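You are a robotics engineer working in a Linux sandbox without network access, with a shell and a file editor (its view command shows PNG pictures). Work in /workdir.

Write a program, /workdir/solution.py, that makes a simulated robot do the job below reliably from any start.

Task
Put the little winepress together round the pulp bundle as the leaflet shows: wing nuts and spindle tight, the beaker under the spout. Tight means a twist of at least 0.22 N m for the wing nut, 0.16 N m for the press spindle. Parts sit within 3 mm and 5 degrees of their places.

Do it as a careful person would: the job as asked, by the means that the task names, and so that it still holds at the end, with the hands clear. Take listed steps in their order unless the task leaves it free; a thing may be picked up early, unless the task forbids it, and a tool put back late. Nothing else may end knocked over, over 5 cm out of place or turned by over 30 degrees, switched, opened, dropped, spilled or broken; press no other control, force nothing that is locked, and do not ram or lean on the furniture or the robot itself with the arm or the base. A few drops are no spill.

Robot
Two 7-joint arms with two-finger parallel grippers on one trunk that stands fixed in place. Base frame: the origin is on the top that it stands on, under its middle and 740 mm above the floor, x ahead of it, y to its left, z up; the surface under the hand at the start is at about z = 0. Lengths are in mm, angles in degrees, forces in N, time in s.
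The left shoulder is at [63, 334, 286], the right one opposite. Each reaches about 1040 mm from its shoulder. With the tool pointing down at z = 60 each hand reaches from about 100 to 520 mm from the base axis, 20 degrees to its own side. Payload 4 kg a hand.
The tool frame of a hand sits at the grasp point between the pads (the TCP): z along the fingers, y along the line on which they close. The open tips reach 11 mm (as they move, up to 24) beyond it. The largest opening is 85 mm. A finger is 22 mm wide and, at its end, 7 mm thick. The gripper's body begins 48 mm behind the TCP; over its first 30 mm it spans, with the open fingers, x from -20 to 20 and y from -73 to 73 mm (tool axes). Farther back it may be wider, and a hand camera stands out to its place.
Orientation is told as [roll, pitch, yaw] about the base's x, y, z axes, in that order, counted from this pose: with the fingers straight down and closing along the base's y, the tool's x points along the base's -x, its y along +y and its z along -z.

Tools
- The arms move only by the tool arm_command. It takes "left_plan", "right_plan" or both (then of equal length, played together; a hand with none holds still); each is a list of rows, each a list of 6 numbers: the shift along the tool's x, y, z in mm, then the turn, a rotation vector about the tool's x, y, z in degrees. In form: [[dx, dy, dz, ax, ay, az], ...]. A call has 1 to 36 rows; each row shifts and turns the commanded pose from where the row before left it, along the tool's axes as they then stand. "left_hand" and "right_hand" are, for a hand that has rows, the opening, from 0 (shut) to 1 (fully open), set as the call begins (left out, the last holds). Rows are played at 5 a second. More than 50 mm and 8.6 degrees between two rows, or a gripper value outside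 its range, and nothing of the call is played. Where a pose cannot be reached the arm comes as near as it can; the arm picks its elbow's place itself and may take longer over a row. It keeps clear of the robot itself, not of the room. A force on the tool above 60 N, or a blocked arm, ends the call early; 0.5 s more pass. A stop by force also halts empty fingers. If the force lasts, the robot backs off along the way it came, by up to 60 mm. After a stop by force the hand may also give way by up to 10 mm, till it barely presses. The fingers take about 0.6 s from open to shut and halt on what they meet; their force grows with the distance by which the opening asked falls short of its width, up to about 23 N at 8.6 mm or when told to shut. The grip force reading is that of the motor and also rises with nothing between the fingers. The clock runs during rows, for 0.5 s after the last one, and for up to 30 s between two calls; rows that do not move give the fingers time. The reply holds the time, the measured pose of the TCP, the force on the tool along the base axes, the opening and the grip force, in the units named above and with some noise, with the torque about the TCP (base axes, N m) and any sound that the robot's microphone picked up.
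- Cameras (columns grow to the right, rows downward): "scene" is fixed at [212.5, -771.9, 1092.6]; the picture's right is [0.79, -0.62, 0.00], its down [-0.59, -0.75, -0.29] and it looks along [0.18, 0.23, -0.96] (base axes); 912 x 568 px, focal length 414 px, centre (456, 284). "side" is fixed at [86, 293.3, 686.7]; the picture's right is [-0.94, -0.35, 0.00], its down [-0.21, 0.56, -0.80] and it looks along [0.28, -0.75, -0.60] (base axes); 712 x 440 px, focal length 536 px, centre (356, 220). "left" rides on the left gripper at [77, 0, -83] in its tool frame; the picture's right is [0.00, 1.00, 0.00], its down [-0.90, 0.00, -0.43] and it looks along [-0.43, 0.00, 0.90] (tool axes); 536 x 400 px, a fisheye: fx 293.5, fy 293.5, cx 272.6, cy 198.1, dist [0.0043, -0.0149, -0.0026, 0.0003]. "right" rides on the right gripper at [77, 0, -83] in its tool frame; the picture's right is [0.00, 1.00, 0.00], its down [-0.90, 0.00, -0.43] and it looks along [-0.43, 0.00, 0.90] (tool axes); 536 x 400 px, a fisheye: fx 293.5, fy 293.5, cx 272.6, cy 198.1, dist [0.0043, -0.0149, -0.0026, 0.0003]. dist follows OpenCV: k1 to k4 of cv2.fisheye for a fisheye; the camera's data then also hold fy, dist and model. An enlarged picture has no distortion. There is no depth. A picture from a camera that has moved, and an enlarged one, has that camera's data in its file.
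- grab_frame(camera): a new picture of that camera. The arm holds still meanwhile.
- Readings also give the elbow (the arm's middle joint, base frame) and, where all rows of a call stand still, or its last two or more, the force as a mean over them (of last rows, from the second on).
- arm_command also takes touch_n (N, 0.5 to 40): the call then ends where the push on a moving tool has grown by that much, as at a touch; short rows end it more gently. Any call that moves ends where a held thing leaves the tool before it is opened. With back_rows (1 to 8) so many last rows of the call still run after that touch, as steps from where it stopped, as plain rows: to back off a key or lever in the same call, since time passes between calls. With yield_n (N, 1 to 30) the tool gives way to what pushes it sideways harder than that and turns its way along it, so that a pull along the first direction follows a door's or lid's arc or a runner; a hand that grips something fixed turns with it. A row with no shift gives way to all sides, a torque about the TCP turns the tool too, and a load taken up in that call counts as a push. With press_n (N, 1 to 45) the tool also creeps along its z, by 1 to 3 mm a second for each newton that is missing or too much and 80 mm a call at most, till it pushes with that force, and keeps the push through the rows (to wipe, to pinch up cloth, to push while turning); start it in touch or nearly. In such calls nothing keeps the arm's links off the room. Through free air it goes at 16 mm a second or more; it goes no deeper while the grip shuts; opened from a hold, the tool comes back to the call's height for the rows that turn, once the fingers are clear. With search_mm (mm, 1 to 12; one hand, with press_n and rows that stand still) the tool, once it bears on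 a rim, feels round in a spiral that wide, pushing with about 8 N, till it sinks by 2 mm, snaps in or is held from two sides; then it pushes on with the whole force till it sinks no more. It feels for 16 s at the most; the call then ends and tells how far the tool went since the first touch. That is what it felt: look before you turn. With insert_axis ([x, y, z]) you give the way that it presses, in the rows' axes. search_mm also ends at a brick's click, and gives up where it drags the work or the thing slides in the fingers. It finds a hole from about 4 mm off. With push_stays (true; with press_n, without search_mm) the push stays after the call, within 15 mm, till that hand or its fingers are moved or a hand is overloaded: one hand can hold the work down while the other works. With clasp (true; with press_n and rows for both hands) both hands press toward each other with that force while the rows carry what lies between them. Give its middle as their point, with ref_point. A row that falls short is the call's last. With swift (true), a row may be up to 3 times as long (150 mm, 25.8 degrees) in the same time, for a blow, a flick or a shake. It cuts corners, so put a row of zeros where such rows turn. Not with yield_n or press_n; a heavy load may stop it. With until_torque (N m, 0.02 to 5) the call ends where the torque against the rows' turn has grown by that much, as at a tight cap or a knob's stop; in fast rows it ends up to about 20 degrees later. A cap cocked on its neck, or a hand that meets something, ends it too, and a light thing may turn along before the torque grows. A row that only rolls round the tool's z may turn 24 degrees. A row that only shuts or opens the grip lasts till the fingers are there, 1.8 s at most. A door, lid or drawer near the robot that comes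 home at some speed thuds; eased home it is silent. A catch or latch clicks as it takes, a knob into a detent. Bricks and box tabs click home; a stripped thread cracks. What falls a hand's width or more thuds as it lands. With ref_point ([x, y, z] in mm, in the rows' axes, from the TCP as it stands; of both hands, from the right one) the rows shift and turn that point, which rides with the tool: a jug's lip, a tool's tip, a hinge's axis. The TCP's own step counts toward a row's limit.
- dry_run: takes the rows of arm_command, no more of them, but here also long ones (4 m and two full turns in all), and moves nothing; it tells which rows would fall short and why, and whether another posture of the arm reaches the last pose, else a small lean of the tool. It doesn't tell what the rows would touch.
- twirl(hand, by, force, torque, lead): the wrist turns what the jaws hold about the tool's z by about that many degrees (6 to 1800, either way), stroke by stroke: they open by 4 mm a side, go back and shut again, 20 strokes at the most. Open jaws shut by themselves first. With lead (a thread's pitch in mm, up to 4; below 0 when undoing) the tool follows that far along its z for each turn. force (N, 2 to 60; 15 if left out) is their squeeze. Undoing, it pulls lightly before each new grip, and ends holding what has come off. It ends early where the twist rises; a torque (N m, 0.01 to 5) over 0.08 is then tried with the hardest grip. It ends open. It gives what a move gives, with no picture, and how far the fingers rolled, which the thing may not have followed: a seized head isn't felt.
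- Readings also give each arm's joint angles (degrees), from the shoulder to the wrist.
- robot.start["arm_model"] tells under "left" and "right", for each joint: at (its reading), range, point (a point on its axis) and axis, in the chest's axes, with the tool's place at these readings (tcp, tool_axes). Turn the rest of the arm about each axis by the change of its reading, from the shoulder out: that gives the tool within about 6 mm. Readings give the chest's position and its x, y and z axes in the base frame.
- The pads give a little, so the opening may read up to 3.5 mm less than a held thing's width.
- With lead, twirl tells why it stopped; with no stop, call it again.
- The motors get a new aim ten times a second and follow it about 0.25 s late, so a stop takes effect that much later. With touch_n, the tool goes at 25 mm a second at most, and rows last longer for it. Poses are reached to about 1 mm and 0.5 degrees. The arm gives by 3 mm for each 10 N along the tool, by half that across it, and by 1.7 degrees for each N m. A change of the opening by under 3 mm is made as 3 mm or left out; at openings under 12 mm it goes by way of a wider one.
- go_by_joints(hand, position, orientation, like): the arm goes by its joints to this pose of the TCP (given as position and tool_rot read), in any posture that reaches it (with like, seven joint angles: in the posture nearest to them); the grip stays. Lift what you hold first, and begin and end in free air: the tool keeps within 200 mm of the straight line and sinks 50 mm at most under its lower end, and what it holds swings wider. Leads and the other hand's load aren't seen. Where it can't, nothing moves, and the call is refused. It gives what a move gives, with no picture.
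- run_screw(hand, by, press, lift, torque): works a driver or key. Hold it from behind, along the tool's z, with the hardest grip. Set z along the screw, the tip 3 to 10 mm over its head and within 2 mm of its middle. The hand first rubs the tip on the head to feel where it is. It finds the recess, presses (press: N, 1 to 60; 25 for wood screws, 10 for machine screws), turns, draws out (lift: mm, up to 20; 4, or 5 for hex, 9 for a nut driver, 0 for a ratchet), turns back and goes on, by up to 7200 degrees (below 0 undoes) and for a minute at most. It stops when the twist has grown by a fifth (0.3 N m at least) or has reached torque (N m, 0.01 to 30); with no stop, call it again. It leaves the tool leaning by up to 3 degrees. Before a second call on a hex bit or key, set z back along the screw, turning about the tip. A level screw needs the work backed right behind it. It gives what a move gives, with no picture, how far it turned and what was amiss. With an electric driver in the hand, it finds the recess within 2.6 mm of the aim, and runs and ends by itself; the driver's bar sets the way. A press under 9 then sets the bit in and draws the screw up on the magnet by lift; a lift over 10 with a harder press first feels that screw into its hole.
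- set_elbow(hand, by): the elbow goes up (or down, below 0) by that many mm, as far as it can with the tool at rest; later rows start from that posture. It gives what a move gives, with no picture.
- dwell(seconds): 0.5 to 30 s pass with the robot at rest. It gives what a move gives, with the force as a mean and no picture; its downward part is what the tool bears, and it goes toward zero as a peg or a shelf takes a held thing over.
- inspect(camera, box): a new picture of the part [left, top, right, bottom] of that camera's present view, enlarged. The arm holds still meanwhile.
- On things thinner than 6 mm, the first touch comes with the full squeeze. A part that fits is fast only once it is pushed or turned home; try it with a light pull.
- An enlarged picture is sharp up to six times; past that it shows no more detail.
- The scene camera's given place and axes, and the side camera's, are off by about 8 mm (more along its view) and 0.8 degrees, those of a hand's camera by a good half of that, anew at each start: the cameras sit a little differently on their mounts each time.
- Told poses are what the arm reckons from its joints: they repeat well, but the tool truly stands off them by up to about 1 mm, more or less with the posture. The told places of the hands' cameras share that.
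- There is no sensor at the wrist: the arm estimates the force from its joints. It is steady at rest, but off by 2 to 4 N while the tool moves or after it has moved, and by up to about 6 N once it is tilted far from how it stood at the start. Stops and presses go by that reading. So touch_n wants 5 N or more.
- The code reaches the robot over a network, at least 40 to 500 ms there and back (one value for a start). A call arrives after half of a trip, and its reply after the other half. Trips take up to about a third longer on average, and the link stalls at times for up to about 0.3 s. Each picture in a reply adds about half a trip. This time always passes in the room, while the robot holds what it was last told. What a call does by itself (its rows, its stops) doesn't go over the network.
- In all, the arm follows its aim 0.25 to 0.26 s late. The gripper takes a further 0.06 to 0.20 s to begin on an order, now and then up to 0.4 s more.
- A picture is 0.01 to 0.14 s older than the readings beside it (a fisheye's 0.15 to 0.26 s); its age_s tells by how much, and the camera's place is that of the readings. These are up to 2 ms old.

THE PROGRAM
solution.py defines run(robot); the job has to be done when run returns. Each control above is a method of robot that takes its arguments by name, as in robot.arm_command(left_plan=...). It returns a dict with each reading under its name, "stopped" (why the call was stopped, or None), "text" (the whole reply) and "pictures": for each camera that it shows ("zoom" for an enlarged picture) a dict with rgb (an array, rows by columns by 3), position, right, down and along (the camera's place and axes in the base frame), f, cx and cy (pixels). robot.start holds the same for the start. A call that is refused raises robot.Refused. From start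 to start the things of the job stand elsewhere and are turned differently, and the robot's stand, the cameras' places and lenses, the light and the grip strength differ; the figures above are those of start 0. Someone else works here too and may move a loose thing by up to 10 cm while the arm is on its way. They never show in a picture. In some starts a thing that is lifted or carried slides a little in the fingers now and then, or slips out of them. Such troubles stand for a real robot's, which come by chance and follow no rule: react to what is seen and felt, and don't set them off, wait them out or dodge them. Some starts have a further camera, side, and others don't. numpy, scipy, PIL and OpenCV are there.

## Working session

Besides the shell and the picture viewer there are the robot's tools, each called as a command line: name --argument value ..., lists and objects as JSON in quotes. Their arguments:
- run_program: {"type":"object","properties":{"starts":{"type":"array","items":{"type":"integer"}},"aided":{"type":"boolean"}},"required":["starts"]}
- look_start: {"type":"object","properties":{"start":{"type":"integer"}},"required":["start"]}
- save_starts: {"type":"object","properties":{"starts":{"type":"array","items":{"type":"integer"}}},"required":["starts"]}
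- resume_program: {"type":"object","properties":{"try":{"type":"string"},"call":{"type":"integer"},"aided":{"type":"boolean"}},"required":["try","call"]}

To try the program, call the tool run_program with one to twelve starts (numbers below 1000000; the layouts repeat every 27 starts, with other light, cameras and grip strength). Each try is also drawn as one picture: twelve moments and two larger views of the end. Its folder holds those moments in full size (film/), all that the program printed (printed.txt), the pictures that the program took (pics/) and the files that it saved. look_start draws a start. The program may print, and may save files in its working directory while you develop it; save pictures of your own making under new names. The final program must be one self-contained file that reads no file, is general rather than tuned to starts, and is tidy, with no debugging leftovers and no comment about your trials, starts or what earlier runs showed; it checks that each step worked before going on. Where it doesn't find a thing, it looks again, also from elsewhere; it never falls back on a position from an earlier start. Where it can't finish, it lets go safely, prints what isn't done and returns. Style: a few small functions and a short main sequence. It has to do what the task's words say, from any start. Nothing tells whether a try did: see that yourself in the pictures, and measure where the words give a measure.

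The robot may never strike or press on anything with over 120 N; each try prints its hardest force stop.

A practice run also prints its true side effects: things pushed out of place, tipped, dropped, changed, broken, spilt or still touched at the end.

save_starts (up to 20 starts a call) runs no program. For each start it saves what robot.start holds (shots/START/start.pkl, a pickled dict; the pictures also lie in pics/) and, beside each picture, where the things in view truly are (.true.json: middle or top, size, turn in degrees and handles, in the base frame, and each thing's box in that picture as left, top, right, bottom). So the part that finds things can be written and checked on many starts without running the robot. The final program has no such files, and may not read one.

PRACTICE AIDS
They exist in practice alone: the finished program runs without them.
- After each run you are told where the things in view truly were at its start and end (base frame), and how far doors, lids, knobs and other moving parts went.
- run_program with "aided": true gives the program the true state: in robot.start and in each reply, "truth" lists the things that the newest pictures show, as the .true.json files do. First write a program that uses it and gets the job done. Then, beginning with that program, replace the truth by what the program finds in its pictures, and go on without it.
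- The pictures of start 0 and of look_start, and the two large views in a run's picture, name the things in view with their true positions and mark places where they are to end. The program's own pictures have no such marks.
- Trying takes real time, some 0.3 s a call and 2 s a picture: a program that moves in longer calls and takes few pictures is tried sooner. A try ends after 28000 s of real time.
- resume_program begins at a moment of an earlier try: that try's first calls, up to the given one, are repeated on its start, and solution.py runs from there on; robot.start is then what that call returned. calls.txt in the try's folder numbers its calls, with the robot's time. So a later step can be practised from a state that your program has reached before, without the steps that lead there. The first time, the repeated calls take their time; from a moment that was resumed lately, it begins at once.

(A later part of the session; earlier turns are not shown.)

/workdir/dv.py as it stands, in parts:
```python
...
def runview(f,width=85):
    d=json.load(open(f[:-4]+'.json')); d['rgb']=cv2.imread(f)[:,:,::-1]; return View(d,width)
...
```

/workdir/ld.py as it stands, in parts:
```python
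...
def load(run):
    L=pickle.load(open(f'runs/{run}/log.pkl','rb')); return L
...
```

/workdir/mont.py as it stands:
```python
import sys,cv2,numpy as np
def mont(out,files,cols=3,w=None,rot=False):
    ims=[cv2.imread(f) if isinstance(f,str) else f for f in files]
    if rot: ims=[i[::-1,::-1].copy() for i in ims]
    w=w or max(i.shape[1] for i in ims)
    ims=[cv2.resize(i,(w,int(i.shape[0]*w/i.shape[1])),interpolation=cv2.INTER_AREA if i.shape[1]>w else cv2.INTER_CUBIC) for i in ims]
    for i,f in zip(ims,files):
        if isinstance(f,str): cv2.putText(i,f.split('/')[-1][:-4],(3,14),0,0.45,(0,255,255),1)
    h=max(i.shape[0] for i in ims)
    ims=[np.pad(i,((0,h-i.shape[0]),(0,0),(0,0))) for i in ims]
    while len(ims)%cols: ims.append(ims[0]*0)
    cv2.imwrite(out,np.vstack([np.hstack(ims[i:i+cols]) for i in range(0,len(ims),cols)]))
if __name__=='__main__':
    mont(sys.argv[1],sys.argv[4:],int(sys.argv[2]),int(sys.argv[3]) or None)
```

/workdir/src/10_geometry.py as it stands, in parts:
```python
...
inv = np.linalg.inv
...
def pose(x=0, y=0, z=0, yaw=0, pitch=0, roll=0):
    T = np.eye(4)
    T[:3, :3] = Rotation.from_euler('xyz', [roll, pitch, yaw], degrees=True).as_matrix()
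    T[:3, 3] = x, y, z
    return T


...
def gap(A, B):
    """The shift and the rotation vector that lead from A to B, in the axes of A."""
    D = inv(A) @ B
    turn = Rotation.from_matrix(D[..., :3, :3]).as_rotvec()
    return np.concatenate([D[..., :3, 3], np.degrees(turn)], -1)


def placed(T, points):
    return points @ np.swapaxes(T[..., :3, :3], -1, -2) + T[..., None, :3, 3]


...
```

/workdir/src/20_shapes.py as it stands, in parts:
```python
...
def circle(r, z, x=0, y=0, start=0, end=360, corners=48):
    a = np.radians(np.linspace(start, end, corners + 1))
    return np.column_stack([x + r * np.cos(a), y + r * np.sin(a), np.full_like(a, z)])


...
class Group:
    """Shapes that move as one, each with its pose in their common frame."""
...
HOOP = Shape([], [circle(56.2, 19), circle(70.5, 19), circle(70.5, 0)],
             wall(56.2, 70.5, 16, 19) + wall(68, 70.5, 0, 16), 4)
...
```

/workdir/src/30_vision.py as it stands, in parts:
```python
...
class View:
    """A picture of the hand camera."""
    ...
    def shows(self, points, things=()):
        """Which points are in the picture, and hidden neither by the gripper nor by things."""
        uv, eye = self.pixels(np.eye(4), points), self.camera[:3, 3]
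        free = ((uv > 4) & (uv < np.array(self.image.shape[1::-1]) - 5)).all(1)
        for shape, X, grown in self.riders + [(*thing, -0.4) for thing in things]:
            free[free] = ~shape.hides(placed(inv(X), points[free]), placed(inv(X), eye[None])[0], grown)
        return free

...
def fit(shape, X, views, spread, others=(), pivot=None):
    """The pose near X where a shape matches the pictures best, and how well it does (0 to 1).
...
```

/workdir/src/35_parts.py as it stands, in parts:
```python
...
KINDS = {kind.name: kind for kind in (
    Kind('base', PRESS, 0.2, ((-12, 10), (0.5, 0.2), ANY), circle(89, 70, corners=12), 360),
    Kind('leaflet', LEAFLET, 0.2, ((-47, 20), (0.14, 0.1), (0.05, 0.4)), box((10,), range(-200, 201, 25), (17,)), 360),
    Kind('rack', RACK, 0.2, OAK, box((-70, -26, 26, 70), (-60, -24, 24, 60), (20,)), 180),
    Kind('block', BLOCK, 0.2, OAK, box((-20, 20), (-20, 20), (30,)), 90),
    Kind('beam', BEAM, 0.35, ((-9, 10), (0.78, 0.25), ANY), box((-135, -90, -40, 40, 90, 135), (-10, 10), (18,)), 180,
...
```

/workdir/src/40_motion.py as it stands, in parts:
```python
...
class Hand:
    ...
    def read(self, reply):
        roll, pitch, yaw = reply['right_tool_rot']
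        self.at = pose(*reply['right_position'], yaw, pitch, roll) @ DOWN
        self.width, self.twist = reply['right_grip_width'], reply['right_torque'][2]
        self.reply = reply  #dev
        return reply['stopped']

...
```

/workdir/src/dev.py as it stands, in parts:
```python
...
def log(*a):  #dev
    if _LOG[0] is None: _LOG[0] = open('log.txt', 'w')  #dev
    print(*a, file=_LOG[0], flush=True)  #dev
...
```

```bash
cd /workdir && sed -n '/STATE stave8/,/STATE beam0/p' runs/026_start39/log.txt | cut -c1-260
```

```text
STATE stave8 t 401.1
grip hoop direct 0.16 [ 381.2 -247.7   34.4    0.    -5.   150. ] 15
  travel [ 381.2 -247.7   89.4    0.    -5.   150. ] cost 16 16 top 230.0
   t 406.9 16 {'right_hand': 1.0} [ 381.  -247.7   89.4    0.2   -4.9  150. ] err [-0.2  0.1  0.  -0.2  0.1 -0. ] F [1.0, 0.6, -0.1] Tz -0.03 w 85.1 J [17, 26, 7, 122, -10, 36, -32] 
locate hoop 0.6 [ 411.1 -192.8    0.3    0.2    0.2   -0. ] moved [-0.7 -0.2  0.9  0.   0.2 -0. ]
     -> fit062
grip hoop direct 0.03 [ 380.6 -247.9   35.4    0.    -5.   150. ] 15
   t 408.8 3 {'right_hand': 0.4117647058823529} [ 381.  -247.7   90.4   -0.1   -5.   150. ] err [ 0.  -0.3 -0.1 -0.1  0.1 -0. ] F [0.5, 0.2, -0.4] Tz 0.09 w 34.7 J [16, 26, 7, 122, -11, 36, -31] 
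   t 411.7 6 {'touch_n': 10} [ 380.8 -248.5   35.2   -0.1   -5.1  150. ] err [ 0.3  0.5  0.1 -0.1 -0.  -0. ] F [1.1, -0.2, -0.1] Tz 0.13 w 34.7 J [14, 34, 4, 124, -13, 26, -28] 
   t 413.2 1 {'right_hand': 0.0} [ 380.7 -248.1   35.5    0.1   -5.   150. ] err [-0.1  0.2 -0.2 -0.3  0.1 -0. ] F [0.9, 0.1, 0.2] Tz 0.13 w 15.2 J [15, 34, 5, 124, -13, 26, -28] 
   t 415.3 7  [ 381.  -248.1   85.5    0.    -5.   150. ] err [ 0.2  0.1 -0.2 -0.2  0.1 -0. ] F [1.9, 0.6, -2.0] Tz 0.19 w 15.2 J [16, 26, 7, 122, -11, 36, -31] 
  travel [ 299.4 -488.9  216.1    0.2   -4.8  106.8] cost 18 18 top 290.0
   t 420.0 18  [ 299.  -489.4  216.2    0.1   -4.9  106.9] err [ 0.3  0.5 -0.1  0.1 -0.1 -0.1] F [0.5, 0.4, -1.4] Tz 0.01 w 15.2 J [-9, 7, 31, 119, -7, 60, -29] 
hold hoop 0.49 moved [-2.4  0.9 -0.  -0.4  0.1 -0.2]
     -> fit063
press 0.34 moved [-0.4  0.2 -0.   0.   0.   0.1]
     -> fit064
   t 422.2 2  [ 301.6 -490.   215.9   -0.2   -4.6  106.5] err [-0.3 -0.3 -0.1  0.2  0.2  0.1] F [0.7, 0.5, -1.1] Tz 0.0 w 15.2 J [-9, 7, 31, 119, -7, 59, -30] 
   t 425.1 5 {'touch_n': 8} [ 301.7 -490.7  171.8   -0.1   -4.7  106.5] err [-0.  -0.2 -5.6  0.1  0.1  0.1] F [0.6, -0.2, -1.2] Tz -0.03 w 15.2 J [-8, 12, 34, 123, -12, 51, -24] stopped in row 5 (right hand): the force on the tool changed by as much as was ask
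put short by [ 0.7 -0.6  6.  -0.   0.2  0.2] -6.0
   t 426.4 1 {'right_hand': 0.32} [ 301.6 -490.6  172.2   -0.1   -4.7  106.5] err [ 0.3 -0.1 -0.4  0.1  0.1  0.1] F [0.7, -0.5, 0.0] Tz 0.02 w 27.2 J [-8, 12, 34, 123, -12, 51, -24] 
   t 427.7 3  [ 301.3 -490.3  227.9   -0.2   -4.6  106.5] err [-0.2  0.  -1.1  0.2  0.2  0.1] F [0.9, -0.6, -1.3] Tz 0.18 w 27.2 J [-6, 6, 34, 117, -7, 62, -30] 
   t 429.4 1 {'right_hand': 1.0} [ 301.3 -490.4  227.4   -0.2   -4.7  106.5] err [-0.   0.1 -0.6  0.2  0.1  0.1] F [1.0, -0.7, -1.0] Tz 0.16 w 85.1 J [-6, 6, 34, 117, -7, 62, -30] 
locate hoop 0.59 [ 360.2 -469.7  136.2   -0.1    0.2  -43. ] moved [ 0.9  0.  -0.1 -0.1  0.1 -0. ]
     -> fit065
press 0.29 moved [ 0.1 -0.1 -0.   0.   0.  -0.1]
     -> fit066
offset hoop [ 0.8 -0.5 -0.1] 0.2
STATE hoop0 t 429.4
grip follower direct 0.03 [ 195.6 -891.6   48.2   -0.    -0.   105. ] 40
  travel [ 195.6 -891.6  103.2   -0.    -0.   105. ] cost 20 20 top 230.0
   t 435.8 20 {'right_hand': 1.0} [ 195.3 -891.3  103.3    0.2   -0.1  105.2] err [-0.3  0.3 -0.1 -0.2 -0.1 -0.2] F [-0.1, -0.7, 0.3] Tz 0.1 w 85.1 J [-59, 50, 33, 75, -28, 64, 21] 
locate follower 0.56 [ 197.8 -890.7    0.5    0.1    0.     0. ] moved [ 2.2  0.8  0.9 -0.1 -0.1  0. ]
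     -> fit067
grip follower direct 0.01 [ 197.8 -890.8   49.     0.    -0.   105. ] 40
   t 437.7 3 {'right_hand': 0.7058823529411765} [ 198.3 -890.7  104.7   -0.2    0.2  104.7] err [-0.2 -0.2 -0.8  0.   0.1  0.1] F [-0.8, -0.9, -0.4] Tz 0.01 w 60.5 J [-59, 50, 33, 75, -28, 64, 20] 
   t 440.6 6 {'touch_n': 10} [ 197.9 -890.9   49.5   -0.2    0.2  104.7] err [-0.1  0.3 -0.6  0.   0.1  0.1] F [-0.2, -0.4, 0.3] Tz -0.03 w 60.5 J [-60, 54, 31, 77, -30, 57, 22] 
   t 442.4 1 {'right_hand': 0.0} [ 198.1 -890.9   49.5   -0.3    0.2  104.7] err [-0.1  0.1 -0.6  0.1  0.1  0.1] F [0.2, -0.4, -0.3] Tz -0.01 w 39.2 J [-60, 54, 31, 77, -30, 57, 22] 
   t 444.5 7  [ 198.3 -890.2  103.6   -0.3    0.1  104.7] err [-0.7 -0.3 -0.6  0.1  0.   0.1] F [0.1, -0.9, -1.4] Tz 0.09 w 39.2 J [-60, 49, 33, 75, -28, 63, 20] 
  travel [ 359.7 -469.1  223.2   -0.3    0.3  151.6] cost 24 24 top 290.0
   t 450.5 24  [ 359.3 -469.2  223.8   -0.5    0.3  151.4] err [-0.3  0.3 -0.6  0.2  0.1  0.2] F [1.5, -0.9, -0.6] Tz -0.01 w 39.2 J [-7, 8, 21, 114, -4, 57, 2] 
hold follower 0.54 moved [-0.4  0.3  0.6  0.1  0.   0.5]
     -> fit068
press 0.41 moved [ 0.2  0.8  0.   0.   0.  -0.3]
     -> fit069
   t 452.6 2  [ 361.4 -469.3  223.5   -0.1    0.4  151.9] err [ 0.2  0.1 -0.2  0.1  0.2  0. ] F [0.8, -0.9, -1.4] Tz -0.03 w 39.2 J [-7, 9, 21, 114, -4, 57, 2] 
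   t 456.0 7 {'touch_n': 8} [ 360.6 -469.3  163.4   -0.1    0.4  152. ] err [-0.5  0.5 -5.1  0.1  0.2 -0.1] F [1.6, -0.8, 1.2] Tz 0.0 w 39.2 J [-9, 15, 20, 121, -7, 46, 5] stopped in row 7 (right hand): the force on the tool changed by as much as was asked; th
put short by [-0.3  0.4  0.4 -0.1  0.1 -0.3] -0.4
   t 457.2 1 {'right_hand': 0.6023529411764706} [ 360.7 -469.3  163.3   -0.1    0.4  152. ] err [-0.4  0.4  0.1  0.1  0.2 -0.1] F [1.8, -0.7, 1.7] Tz -0.01 w 51.2 J [-9, 15, 20, 121, -7, 46, 5] 
   t 458.5 3  [ 361.  -469.   218.7   -0.1    0.4  151.9] err [-0.3  0.1 -0.3  0.1  0.2  0. ] F [0.2, -0.7, -0.2] Tz 0.01 w 51.2 J [-7, 9, 21, 115, -4, 56, 2] 
   t 459.6 1 {'right_hand': 1.0} [ 361.1 -468.8  218.5    0.     0.1  152. ] err [-0.3 -0.2 -0.1  0.  -0.1 -0.1] F [0.2, -0.9, -0.4] Tz 0.06 w 85.1 J [-7, 9, 21, 115, -4, 57, 2] 
locate follower 0.48 [ 360.6 -469.7  114.8    0.2    0.1   46.6] moved [-0.  -0.5  0.5  0.2  0.1  0. ]
     -> fit070
press 0.41 moved [-0.3 -0.2  0.   0.   0.  -0.1]
     -> fit071
offset follower [ 0.6 -0.7  0.5] 0.2
STATE follower0 t 459.6
grip beam direct 0.3 [ 499.4 -793.4   25.8    0.    -0.    65.3] 34
  travel [ 499.4 -793.4   80.8    0.    -0.    65.3] cost 20 20 top 230.0
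   t 465.8 20 {'right_hand': 1.0} [ 499.3 -792.5   81.     0.2    0.1   65.4] err [-0.8  0.4 -0.2 -0.2  0.1 -0.1] F [0.7, -0.6, 0.2] Tz -0.25 w 85.1 J [-32, 59, 35, 58, -32, 71, -51] 
locate beam 0.72 [ 501.6 -789.9   -1.9    0.1    0.1   64.7] moved [ 4.  -0.6 -1.5  0.   0.4 -0.5]
     -> fit072
grip beam direct 0.02 [ 501.6 -789.9   24.3    0.    -0.    64.7] 34
   t 467.7 3 {'right_hand': 0.6352941176470588} [ 501.9 -790.4   79.1   -0.2   -0.1   64.6] err [-0.5 -0.   0.  -0.   0.   0. ] F [-0.1, -0.2, 0.5] Tz -0.26 w 54.4 J [-32, 59, 35, 59, -32, 70, -52] 
   t 470.6 6 {'touch_n': 10} [ 501.8 -790.9   23.5   -0.2   -0.1   64.6] err [ 0.  -0.2  0.6 -0.   0.   0. ] F [0.9, -1.3, 1.5] Tz 0.11 w 54.4 J [-32, 63, 34, 61, -34, 64, -50] 
   t 472.4 1 {'right_hand': 0.0} [ 501.6 -790.7   24.3   -0.1   -0.1   64.7] err [-0.1  0.1 -0.2 -0.1  0.  -0.1] F [1.0, -0.7, 1.0] Tz 0.15 w 33.9 J [-32, 63, 34, 61, -34, 65, -50] 
   t 474.5 7  [ 501.6 -790.3   73.7   -0.1   -0.1   64.7] err [-0.4  0.3  0.4 -0.1  0.  -0.1] F [2.3, -0.5, -5.3] Tz -0.11 w 33.9 J [-32, 60, 35, 59, -32, 70, -52] 
  travel [ 360.4 -469.7  243.4   -0.2   -0.2   91.4] cost 20 20 top 290.0
   t 479.7 20  [ 360.4 -470.3  243.8   -0.2   -0.4   91.4] err [ 0.6  0.1 -0.4  0.  -0.2  0. ] F [0.7, 0.0, -5.1] Tz -0.05 w 33.9 J [5, 8, 35, 112, -6, 62, -56] 
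hold beam 0.56 moved [-1.   0.1 -0.6  0.2 -0.3  0.2]
     -> fit073
press 0.4 moved [ 0.2 -0.4 -0.   0.   0.   0.3]
     -> fit074
   t 481.9 2  [ 360.2 -470.3  242.6   -0.2    0.1   92. ] err [-0.1  0.1 -0.2  0.3 -0.2 -0.1] F [1.2, -0.4, -4.5] Tz -0.09 w 33.9 J [5, 8, 35, 112, -5, 61, -56] 
   t 483.7 5 {'touch_n': 8} [ 359.9 -469.5  225.8   -0.1    0.1   92. ] err [ -0.7   0.3 -33.4   0.2  -0.2  -0.1] F [1.2, 0.2, -4.2] Tz 0.04 w 33.9 J [5, 9, 34, 114, -6, 58, -56] stopped in row 3 (right hand): the force on the tool changed by as much as was as
put short by [ -1.3   0.3 -28.    0.1  -0.   -0.1] 28.0
   t 503.4 1 {'press_n': 8, 'search_mm': 6, 'insert_axis': [-0.005231424120075403, -0.0012035508030365713, 0.9999855917297665]} [ 359.3 -468.6  195.7   -0.     0.8   92.2] err [-2.   0.9 30.1  0.1  0.5 -0.3] F [0.1, -1.5, 5.4] Tz 0.12 w 33.9 J [4, 12, 33, 118,
FEEL chest axes: [[1.0, 0.0, 0.0001], [0.0, 1.0, -0.0001], [-0.0001, 0.0001, 1.0]] | None
put short by [-2.3  0.8  2.1  0.   0.7 -0.3] -2.1
   t 505.4 1 {'right_hand': 0.54} [ 359.  -468.2  195.7    0.1    0.8   92.1] err [-0.4  0.3 -0.  -0.1 -0.   0.1] F [1.6, -1.1, -1.0] Tz -0.03 w 45.6 J [4, 12, 33, 118, -7, 52, -54] 
   t 506.7 3  [ 359.1 -468.4  248.5    0.     0.8   92.1] err [-0.3  0.2  2.2 -0.  -0.   0.1] F [1.7, -0.7, -0.7] Tz -0.09 w 45.6 J [5, 7, 34, 112, -3, 62, -58] 
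   t 508.1 1 {'right_hand': 1.0} [ 359.1 -468.5  248.1    0.     0.8   92.1] err [-0.2  0.2  2.6 -0.  -0.   0.1] F [1.5, -0.8, -0.3] Tz -0.08 w 85.1 J [5, 7, 34, 112, -4, 62, -58] 
locate beam 0.61 [ 358.9 -468.4  171.4   -0.2    0.1   91.6] moved [ 0.9  0.7 -0.8 -0.2  0.1 -0.1]
     -> fit075
press 0.43 moved [ 0.3 -1.2  0.   0.   0.   0.2]
     -> fit076
offset beam [ 0.4  1.3 -0.8] 0.2
STATE beam0 t 508.1
```

```bash
cd /workdir && cat ld.py th.py dv.py mk.py build.py | head -150; ls runs/026_start39/pics | tail -50 | grep png | tr '\n' ' '; cat runs/026_start39/pics/$(ls runs/026_start39/pics | tail -2 | head -1)
```

```text
import pickle,numpy as np,cv2
from mont import mont
def load(run):
    L=pickle.load(open(f'runs/{run}/log.pkl','rb')); return L
def bgr(e): return list(e[2]['pictures'].values())[0]['rgb'][:,:,::-1].copy()
# in-hand views from logs: (run, kind, view, prior hold, logged move)
exec(open('dv.py').read())
import re
def zooms(run):
    """pair each zoom picture with the log lines that follow it"""
    fs=sorted(glob.glob(f'runs/{run}/pics/*.png'))
    return [f for f in fs]
def setup(run):
    st=pickle.load(open(f'runs/{run}/state_survey.pkl','rb')); View.error,View.mount=st[1],st[2]; return st
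def matchpic(run,fitname,cache={}):
    if run not in cache: cache[run]={f:cv2.resize(cv2.imread(f),(48,48),interpolation=cv2.INTER_AREA).astype(float) for f in zooms(run)}
    a=cv2.resize(cv2.imread(f'runs/{run}/{fitname}.jpg'),(48,48),interpolation=cv2.INTER_AREA).astype(float)
    return min(cache[run],key=lambda f:np.median(abs(cache[run][f]-a))+0.1*abs(cache[run][f]-a).mean())
def nums(s): return [float(x) for x in re.findall(r'-?\d+\.?\d*',s)]
def P(v): return pose(*v[:3],v[5],v[4],v[3])
def holds(run):
    L=open(f'runs/{run}/log.txt').read().split('\n'); X=None; hold=None; out=[]
    for i,l in enumerate(L):
        if l.startswith('locate'): X=P(nums(l.split('[')[1].split(']')[0]))
        if l.startswith('   t '):
            w=float(re.search(r' w (\S+)',l)[1])
            if "'right_hand': 0.0}" in l and X is not None: hold=inv(P(nums(re.search(r'} \[([^]]*)\]',l)[1]))@DOWN)@X; first=True
        if l.startswith('hold ') and first:
            first=False
            put=next((m for m in L[i:] if m.startswith('put') or 'TROUBLE' in m),'')
            out.append((l.split()[1],matchpic(run,L[i+1].split()[-1]),w,hold,l,put.split()[-1]))
    return out
if __name__=='__main__':
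    ims=[]
    for run in ('024_start39','024_start40','024_start41','024_start46'):
        setup(run); res=[]
        for name,f,w,hold,l,put in holds(run):
            if name!='stave': continue
            v=runview(f,w); t=finger_reach(w)
            F=Shape([],[[(11,s*w/2,t-37.5),(11,s*w/2,t),(11,s*(w/2+7),t),(11,s*(w/2+7),t-37.5),(11,s*w/2,t-37.5)] for s in (1,-1)],[box((0,1),(0,1),(-200,-201))],1)
            v.riders=[]
            X,q=fit(F,v.tool,[v],(2,2,2,.1,.1,.1)); res.append([*gap(v.tool,X)[:3],q])
        print(run,np.round(res,2).tolist()); 
        im=draw(v,[(F,X)],scale=2); ims.append(im[640:,330:750])
    cv2.imwrite('my/m.png',np.hstack(ims))
import glob,json
exec(''.join(open(f).read() for f in sorted(glob.glob('src/[0-9]*.py')))+open('src/dev.py').read())
from mont import mont
def pic_of(reply): return list(reply['pictures'].values())[0]
def set_mount(start):
    s=pickle.load(open(f'shots/{start%27}/start.pkl','rb')); r,p,y=s['right_tool_rot']
    View.mount=inv(pose(*s['right_position'],y,p,r)@DOWN)@camera_pose(s['pictures']['right']); View.error=np.eye(4)
def draw(view,items,others=(),txt='',scale=1):
    im=cv2.resize(view.lens['rgb'][:,:,::-1].copy(),None,fx=scale,fy=scale,interpolation=cv2.INTER_CUBIC)
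    for shape,X in items:
        for u in view.pixels(X,view.edges(shape,X,others)[0]):
            cv2.circle(im,tuple(int(round(((c+.5)*scale-.5)*16)) for c in u),10,(0,255,0),-1,cv2.LINE_AA,4)
    cv2.putText(im,txt,(3,18),0,0.55,(0,255,255),2)
    return im
def truth(s):
    out={}
    for cam in ('scene','side','right','left'):
        try: d=json.load(open(f'shots/{s%27}/pics/000_{cam}.true.json'))
        except Exception: continue
        for t in d['things']: out[(t['name'],tuple(t['centre']))]=t
    return list(out.values())
def runview(f,width=85):
    d=json.load(open(f[:-4]+'.json')); d['rgb']=cv2.imread(f)[:,:,::-1]; return View(d,width)
def dataset(s):
    d=sorted(glob.glob(f'runs/01[5-9]_start{s}'))[0]
    fs=sorted(glob.glob(d+'/pics/*_right.png')); j=json.load(open(fs[0][:-4]+'.json'))
    st=pickle.load(open(f'shots/{s%27}/start.pkl','rb'))
    set_mount(s)
    return [runview(f) for f in fs[1:]],[runview(f) for f in sorted(glob.glob(d+'/pics/*_zoom.png'))]
def true_base(s):
    t=[t for t in truth(s) if t['name']=='winepress base'][0]
    return pose(*t['centre'][:2],0,t['yaw'])@pose(0,27.5)
# mk.py run tag -> prints python that restores state
import pickle,sys,numpy as np
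def inline(run,tag):
    parts,err,mount,cleared=pickle.load(open(f'runs/{run}/state_{tag}.pkl','rb'))
    L=lambda X:'np.array(%r)'%np.round(X,5).tolist()
    s='def restore(robot):\n    _LOG[0]=None; _KEEP.clear()\n    robot.start.setdefault("pictures",{})\n    if "right" not in robot.start["pictures"] or "right_position" not in robot.start:\n        r=robot.dwell(seconds=0.5); r["pictures"]=robot.grab_frame(camera="right")["pictures"]; robot.start=r\n    b=Bench(robot); View.error=%s; View.mount=%s\n'%(L(err),L(mount))
    for n,X,d,o,se in parts: s+='    p=Part(KINDS[%r],%s); b.parts.append(p); p.done=%r; p.origin=%s; p.seat=%s\n'%(n,L(X),d,None if o is None else L(o),None if se is None else L(se))
    s+='    b.cleared=[%s]\n    return b\n'%','.join('(%r,%s)'%(n,L(X)) for n,X in cleared)
    return s
if __name__=='__main__': open('st.py','w').write(inline(*sys.argv[1:3]))
import glob,sys,re
# build.py [final] | build.py testfile
parts=[open(f).read() for f in sorted(glob.glob('src/[0-9]*.py'))]
src=''.join(parts)
if sys.argv[1:]==['final']:
    src=''.join(l for l in src.splitlines(True) if '#dev' not in l)
else:
    src+='\n\n'+open('src/dev.py').read()+''.join('\n\n'+open(f).read() for f in sys.argv[1:])
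open('solution.py','w').write(src); compile(src,'solution.py','exec'); print(len(src.splitlines()),'lines')
415_right.png 418_right.png 421_right.png 424_right.png 427_right.png 430_right.png 434_zoom.png 442_zoom.png 449_zoom.png 452_zoom.png 501_zoom.png 504_zoom.png 562_zoom.png 565_zoom.png 573_zoom.png 580_zoom.png 587_zoom.png 593_zoom.png 596_zoom.png 648_zoom.png 651_zoom.png 660_zoom.png 667_zoom.png 675_zoom.png 681_zoom.png {"position": [227.8, -576.6, 173.2], "right": [-0.999, -0.0262, 0.038], "down": [0.0047, 0.7603, 0.6495], "along": [-0.0459, 0.649, -0.7594], "f": 302.3, "cx": 503.3, "cy": 260.4, "age_s": 0.247}
```

View /workdir/runs/026_start39/film.png

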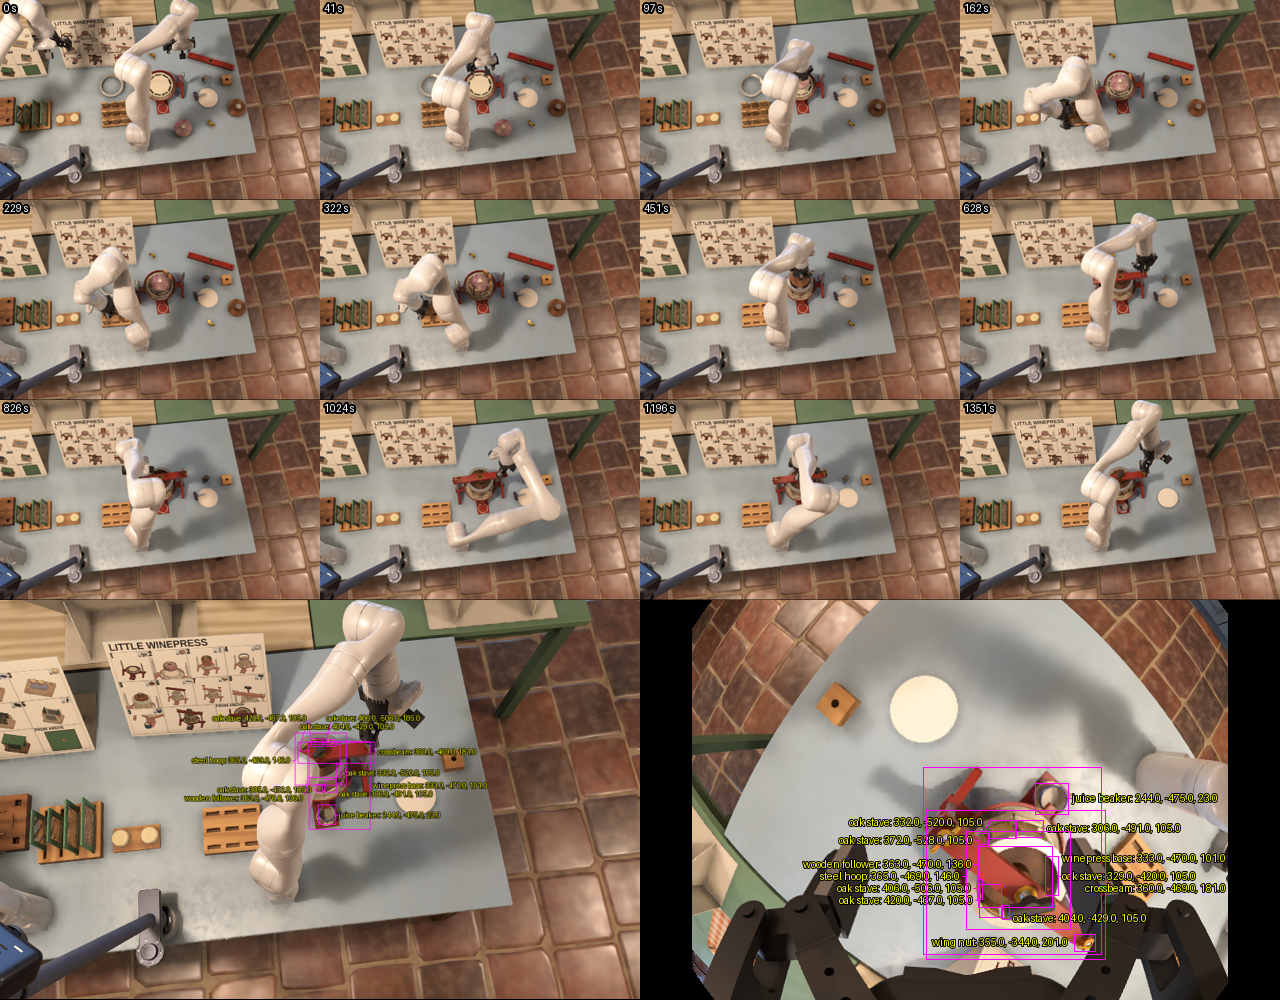

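```bash
cd /workdir && cat > hp.py <<'E'
exec(open('dv.py').read())
import sys
for run in sys.argv[1:]:
    tags=['beaker0','tightspindle0','spindle0','follower0']
    tag=next(t for t in tags if os.path.exists(f'runs/{run}/state_{t}.pkl'))
    st=pickle.load(open(f'runs/{run}/state_{tag}.pkl','rb')); View.error,View.mount=st[1],st[2]
    parts=[(KINDS[n].shape,X,n) for n,X,d,o,s in st[0] if d]
    base=parts[0][1]
    calls={int(l.split()[0]):float(l.split()[1]) for l in open(f'runs/{run}/calls.txt')}
    th=float([l for l in open(f'runs/{run}/log.txt') if l.startswith('STATE hoop0')][0].split()[-1])
    print(run,[(l.split()[1],l.split()[-1]) for l in open(f'runs/{run}/log.txt') if l.startswith('STATE') and 'stave' not in l])
    for f in sorted(glob.glob(f'runs/{run}/pics/*_zoom.png')):
        n=int(f.split('/')[-1][:3])
        if calls.get(n,0)<th-1: continue
        v=runview(f,85)
        oth=[(s,X) for s,X,nm in parts if nm not in('hoop',)]
        H=base@pose(z=136)
        if v.shows(placed(H,circle(70,19)),oth).mean()<0.15: continue
        G=Group([(s,inv(base)@X) for s,X,nm in parts if nm=='base'])
        B,qb=fit(G,base,[v],(1.5,1.5,0,0,0,.3),[(s,X) for s,X,nm in parts[1:]])
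        X,q=fit(HOOP,H,[v],(3,3,.5,.5,.5,0),oth)
        print(n,calls[n],'hoop',round(q,2),(inv(base)@X)[:3,3],'base',round(qb,2),gap(base,B)[[0,1,5]])
E
python3 hp.py 026_start39 026_start43 026_start45 026_start40
```

```text
026_start39 [('survey', '55.8'), ('bundle0', '125.5'), ('hoop0', '429.4'), ('follower0', '459.6'), ('beam0', '508.1'), ('nut0', '643.3'), ('nut1', '763.1'), ('tightnut0', '912.8'), ('tightnut1', '1067.9'), ('spindle0', '1121.9'), ('tightspindle0', '1271.0'), ('beaker0', '1342.2')]
231 435.8 hoop 0.18 [  2.5   0.4 135.8] base 0.47 [-2.4 -0.1  0. ]
242 457.2 hoop 0.17 [ -1.    0.7 135.9] base 0.54 [-1.8  0.  -0.3]
249 467.7 hoop 0.12 [  4.   -4.  135.7] base 0.48 [-1.3 -0.   0.1]
259 505.4 hoop 0.12 [  7.2   5.2 135.6] base 0.39 [-1.5  0.3 -0. ]
266 519.6 hoop 0.6 [ -1.    0.6 135.9] base 0.45 [-1.6 -0.1 -0.3]
277 535.7 hoop 0.34 [ -0.8   1.3 136.3] base 0.48 [-1.5  0.7 -0.1]
283 543.6 hoop 0.52 [ -1.1   1.2 136.2] base 0.47 [-1.8  0.7 -0. ]
385 725.0 hoop 0.6 [ -0.5   1.3 136.2] base 0.49 [-1.2  0.5 -0.2]
449 911.5 hoop 0.52 [ -0.8  -1.1 136.2] base 0.45 [-1.4 -2.1 -0.1]
501 1059.7 hoop 0.63 [ -1.3  -0.9 136.2] base 0.57 [-1.7 -1.7 -0.3]
562 1189.2 hoop 0.63 [ -0.2   1.7 136.2] base 0.5 [-1.1  0.9 -0.2]
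587 1266.8 hoop 0.45 [ -1.4  -0.1 135.6] base 0.19 [-0.5 -1.   0.1]
593 1278.7 hoop 0.46 [ -1.9   0.  135.9] base 0.19 [-0.3 -1.1  0.1]
596 1286.0 hoop 0.55 [ -0.4   0.9 136.5] base 0 [0. 0. 0.]
026_start43 [('survey', '53.8'), ('bundle0', '209.4'), ('hoop0', '543.1'), ('follower0', '573.1'), ('beam0', '606.5'), ('nut0', '664.1'), ('nut1', '753.3'), ('tightnut0', '916.5'), ('tightnut1', '1061.3'), ('spindle0', '1088.0'), ('tightspindle0', '1241.5'), ('beaker0', '1270.4')]
288 543.1 hoop 0.28 [ -5.    7.9 135.9] base 0.52 [-2.8 -2.3  0.2]
294 554.0 hoop 0.12 [  2.4   5.3 136. ] base 0.5 [-3.  -1.9  0.4]
305 573.3 hoop 0.2 [  0.6   4.9 135.7] base 0.53 [-3.3 -3.5  0.5]
311 585.4 hoop 0.11 [  0.7   4.4 136. ] base 0.5 [-3.2 -3.2  0.1]
322 606.6 hoop 0.16 [ -4.2   2.5 135.7] base 0.43 [-3.5 -1.6  0.4]
328 623.0 hoop 0.6 [ -3.5  -0.9 135.7] base 0.52 [-3.5 -1.8  0.1]
339 643.1 hoop 0.36 [ -3.   -0.9 135.9] base 0.41 [-3.  -1.6  0.3]
345 656.4 hoop 0.54 [ -2.8  -1.  136. ] base 0.54 [-3.  -1.7  0. ]
363 691.3 hoop 0.57 [ -2.5  -0.3 136. ] base 0.53 [-2.6 -1.2  0.2]
389 742.7 hoop 0.1 [  8.3  -6.5 136. ] base 0.29 [-3.7 -0.4  0.3]
395 751.9 hoop 0.6 [ -3.5   0.  136. ] base 0.51 [-3.7 -0.8  0.2]
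436 833.8 hoop 0.22 [ -3.1  -1.8 136.2] base 0.17 [ 1.  -1.7  0.1]
442 852.9 hoop 0.57 [ -2.8  -1.5 135.9] base 0.49 [-2.8 -2.4  0.3]
511 1057.6 hoop 0.55 [ -3.3  -1.9 136. ] base 0.47 [-3.2 -2.7  0.3]
567 1203.4 hoop 0.57 [ -4.1   0.5 136. ] base 0.53 [-3.9 -0.5  0.2]
577 1236.8 hoop 0.17 [ -1.9   0.9 136.2] base 0.12 [-0.8  1.9 -0. ]
583 1243.3 hoop 0.61 [ -1.5   1.4 136.4] base 0.2 [-1.6  0.6  0.2]
586 1248.1 hoop 0.49 [ -2.3  -0.4 136. ] base 0 [ 0.  0. -0.]
026_start45 [('survey', '51.4'), ('bundle0', '98.0'), ('hoop0', '381.2'), ('follower0', '408.5'), ('beam0', '433.8'), ('nut0', '489.6'), ('nut1', '543.5'), ('tightnut0', '689.8'), ('tightnut1', '840.4'), ('spindle0', '866.2'), ('tightspindle0', '1032.6')]
214 382.3 hoop 0.11 [ 11.2  -2.6 136.2] base 0.54 [-0.2 -1.5 -0.3]
225 405.4 hoop 0.22 [  2.6  -1.3 136. ] base 0.33 [-1.3 -2.1 -0.3]
231 412.5 hoop 0.19 [ -0.7  -1.5 135.2] base 0.49 [-0.7 -2.1 -0.4]
242 431.4 hoop 0.11 [  9.9  -2.1 135.8] base 0.4 [-0.2 -2.3 -0.1]
249 445.8 hoop 0.65 [ -0.6  -1.6 136.6] base 0.45 [-0.4 -2.3 -0.3]
259 466.2 hoop 0.38 [ -0.3  -0.5 136.4] base 0.49 [-0.5 -1.5 -0.4]
266 477.2 hoop 0.56 [ -0.2  -0.7 136.1] base 0.62 [-0.4 -1.6 -0. ]
316 560.1 hoop 0.6 [ -0.9  -0.5 136.1] base 0.53 [-1.  -1.9 -0.5]
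342 651.3 hoop 0.17 [ -2.6   5.6 135.9] base 0.11 [-2.2  1.  -0.1]
349 679.9 hoop 0.65 [ -0.4  -0.8 136.6] base 0.57 [-0.7 -1.7 -0.6]
401 833.0 hoop 0.65 [ -0.3  -0.1 136.3] base 0.51 [-0.1 -0.8 -0.2]
459 940.3 hoop 0.56 [ -0.3   0.2 135.7] base 0.52 [-0.7 -0.6 -0.3]
469 964.3 hoop 0.26 [ -0.7   1.2 135.5] base 0.24 [-1.2  0.   0. ]
476 991.9 hoop 0.68 [ -0.5   1.  136. ] base 0.44 [-0.6 -0.5 -0.2]
479 1003.7 hoop 0.59 [ -0.5   0.2 136. ] base 0.07 [-0.5 -1.6 -0.2]
544 1095.5 hoop 0.63 [ -0.1   0.7 136.2] base 0.56 [-0.2 -0.1 -0.5]
026_start40 [('survey', '65.4'), ('bundle0', '121.9'), ('hoop0', '480.0'), ('follower0', '515.6'), ('beam0', '549.5'), ('nut0', '713.5'), ('nut1', '789.6'), ('tightnut0', '949.4'), ('tightnut1', '1107.7'), ('spindle0', '1200.3'), ('tightspindle0', '1364.5'), ('beaker0', '1451.8')]
217 487.9 hoop 0.14 [ -5.2   6.4 136. ] base 0.48 [ 1.  -1.4 -0.1]
229 515.6 hoop 0.17 [  4.5  -2.2 135.8] base 0.52 [ 1.4 -1.1 -0.1]
235 528.1 hoop 0.13 [  8.9  -0.5 136.1] base 0.42 [ 1.8 -1.6 -0.1]
246 550.0 hoop 0.07 [  0.   -5.9 136.2] base 0.42 [ 2.3 -1.6 -0.1]
252 569.3 hoop 0.51 [  1.2  -0.2 136. ] base 0.4 [ 2.4 -1.6 -0. ]
263 591.8 hoop 0.24 [  0.1   0.  135.9] base 0.39 [ 1.3 -1.3 -0.1]
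270 607.3 hoop 0.47 [  0.3  -0.2 136.2] base 0.44 [ 1.5 -1.6 -0.1]
366 825.0 hoop 0.53 [  0.1  -1.8 136.2] base 0.42 [ 0.8 -3.  -0. ]
402 949.8 hoop 0.5 [ -0.1   0.  135.6] base 0.42 [ 0.7 -1.3 -0.1]
453 1116.9 hoop 0.51 [  0.2  -1.3 136.3] base 0.43 [ 1.  -2.5 -0.1]
505 1221.0 hoop 0.45 [ -0.1   0.7 135.9] base 0.44 [ 0.6 -0.4 -0.3]
530 1311.7 hoop 0.38 [  0.    1.  136.2] base 0.16 [ 0.3  0.8 -0.1]
536 1337.0 hoop 0.36 [  0.1   1.2 136.6] base 0.15 [ 0.4  1.  -0.1]
539 1350.4 hoop 0.46 [  0.6   0.2 136.6] base 0.08 [-0.  -0.2  0.1]
546 1364.5 hoop 0.42 [  0.3   0.3 136.3] base 0.14 [ 1.  -0.7 -0.1]
552 1377.3 hoop 0.45 [  0.5   0.4 136.2] base 0.44 [ 1.6 -1.  -0.2]
556 1383.6 hoop 0.44 [ -0.3  -0.4 135.9] base 0 [ 0. -0. -0.]
```

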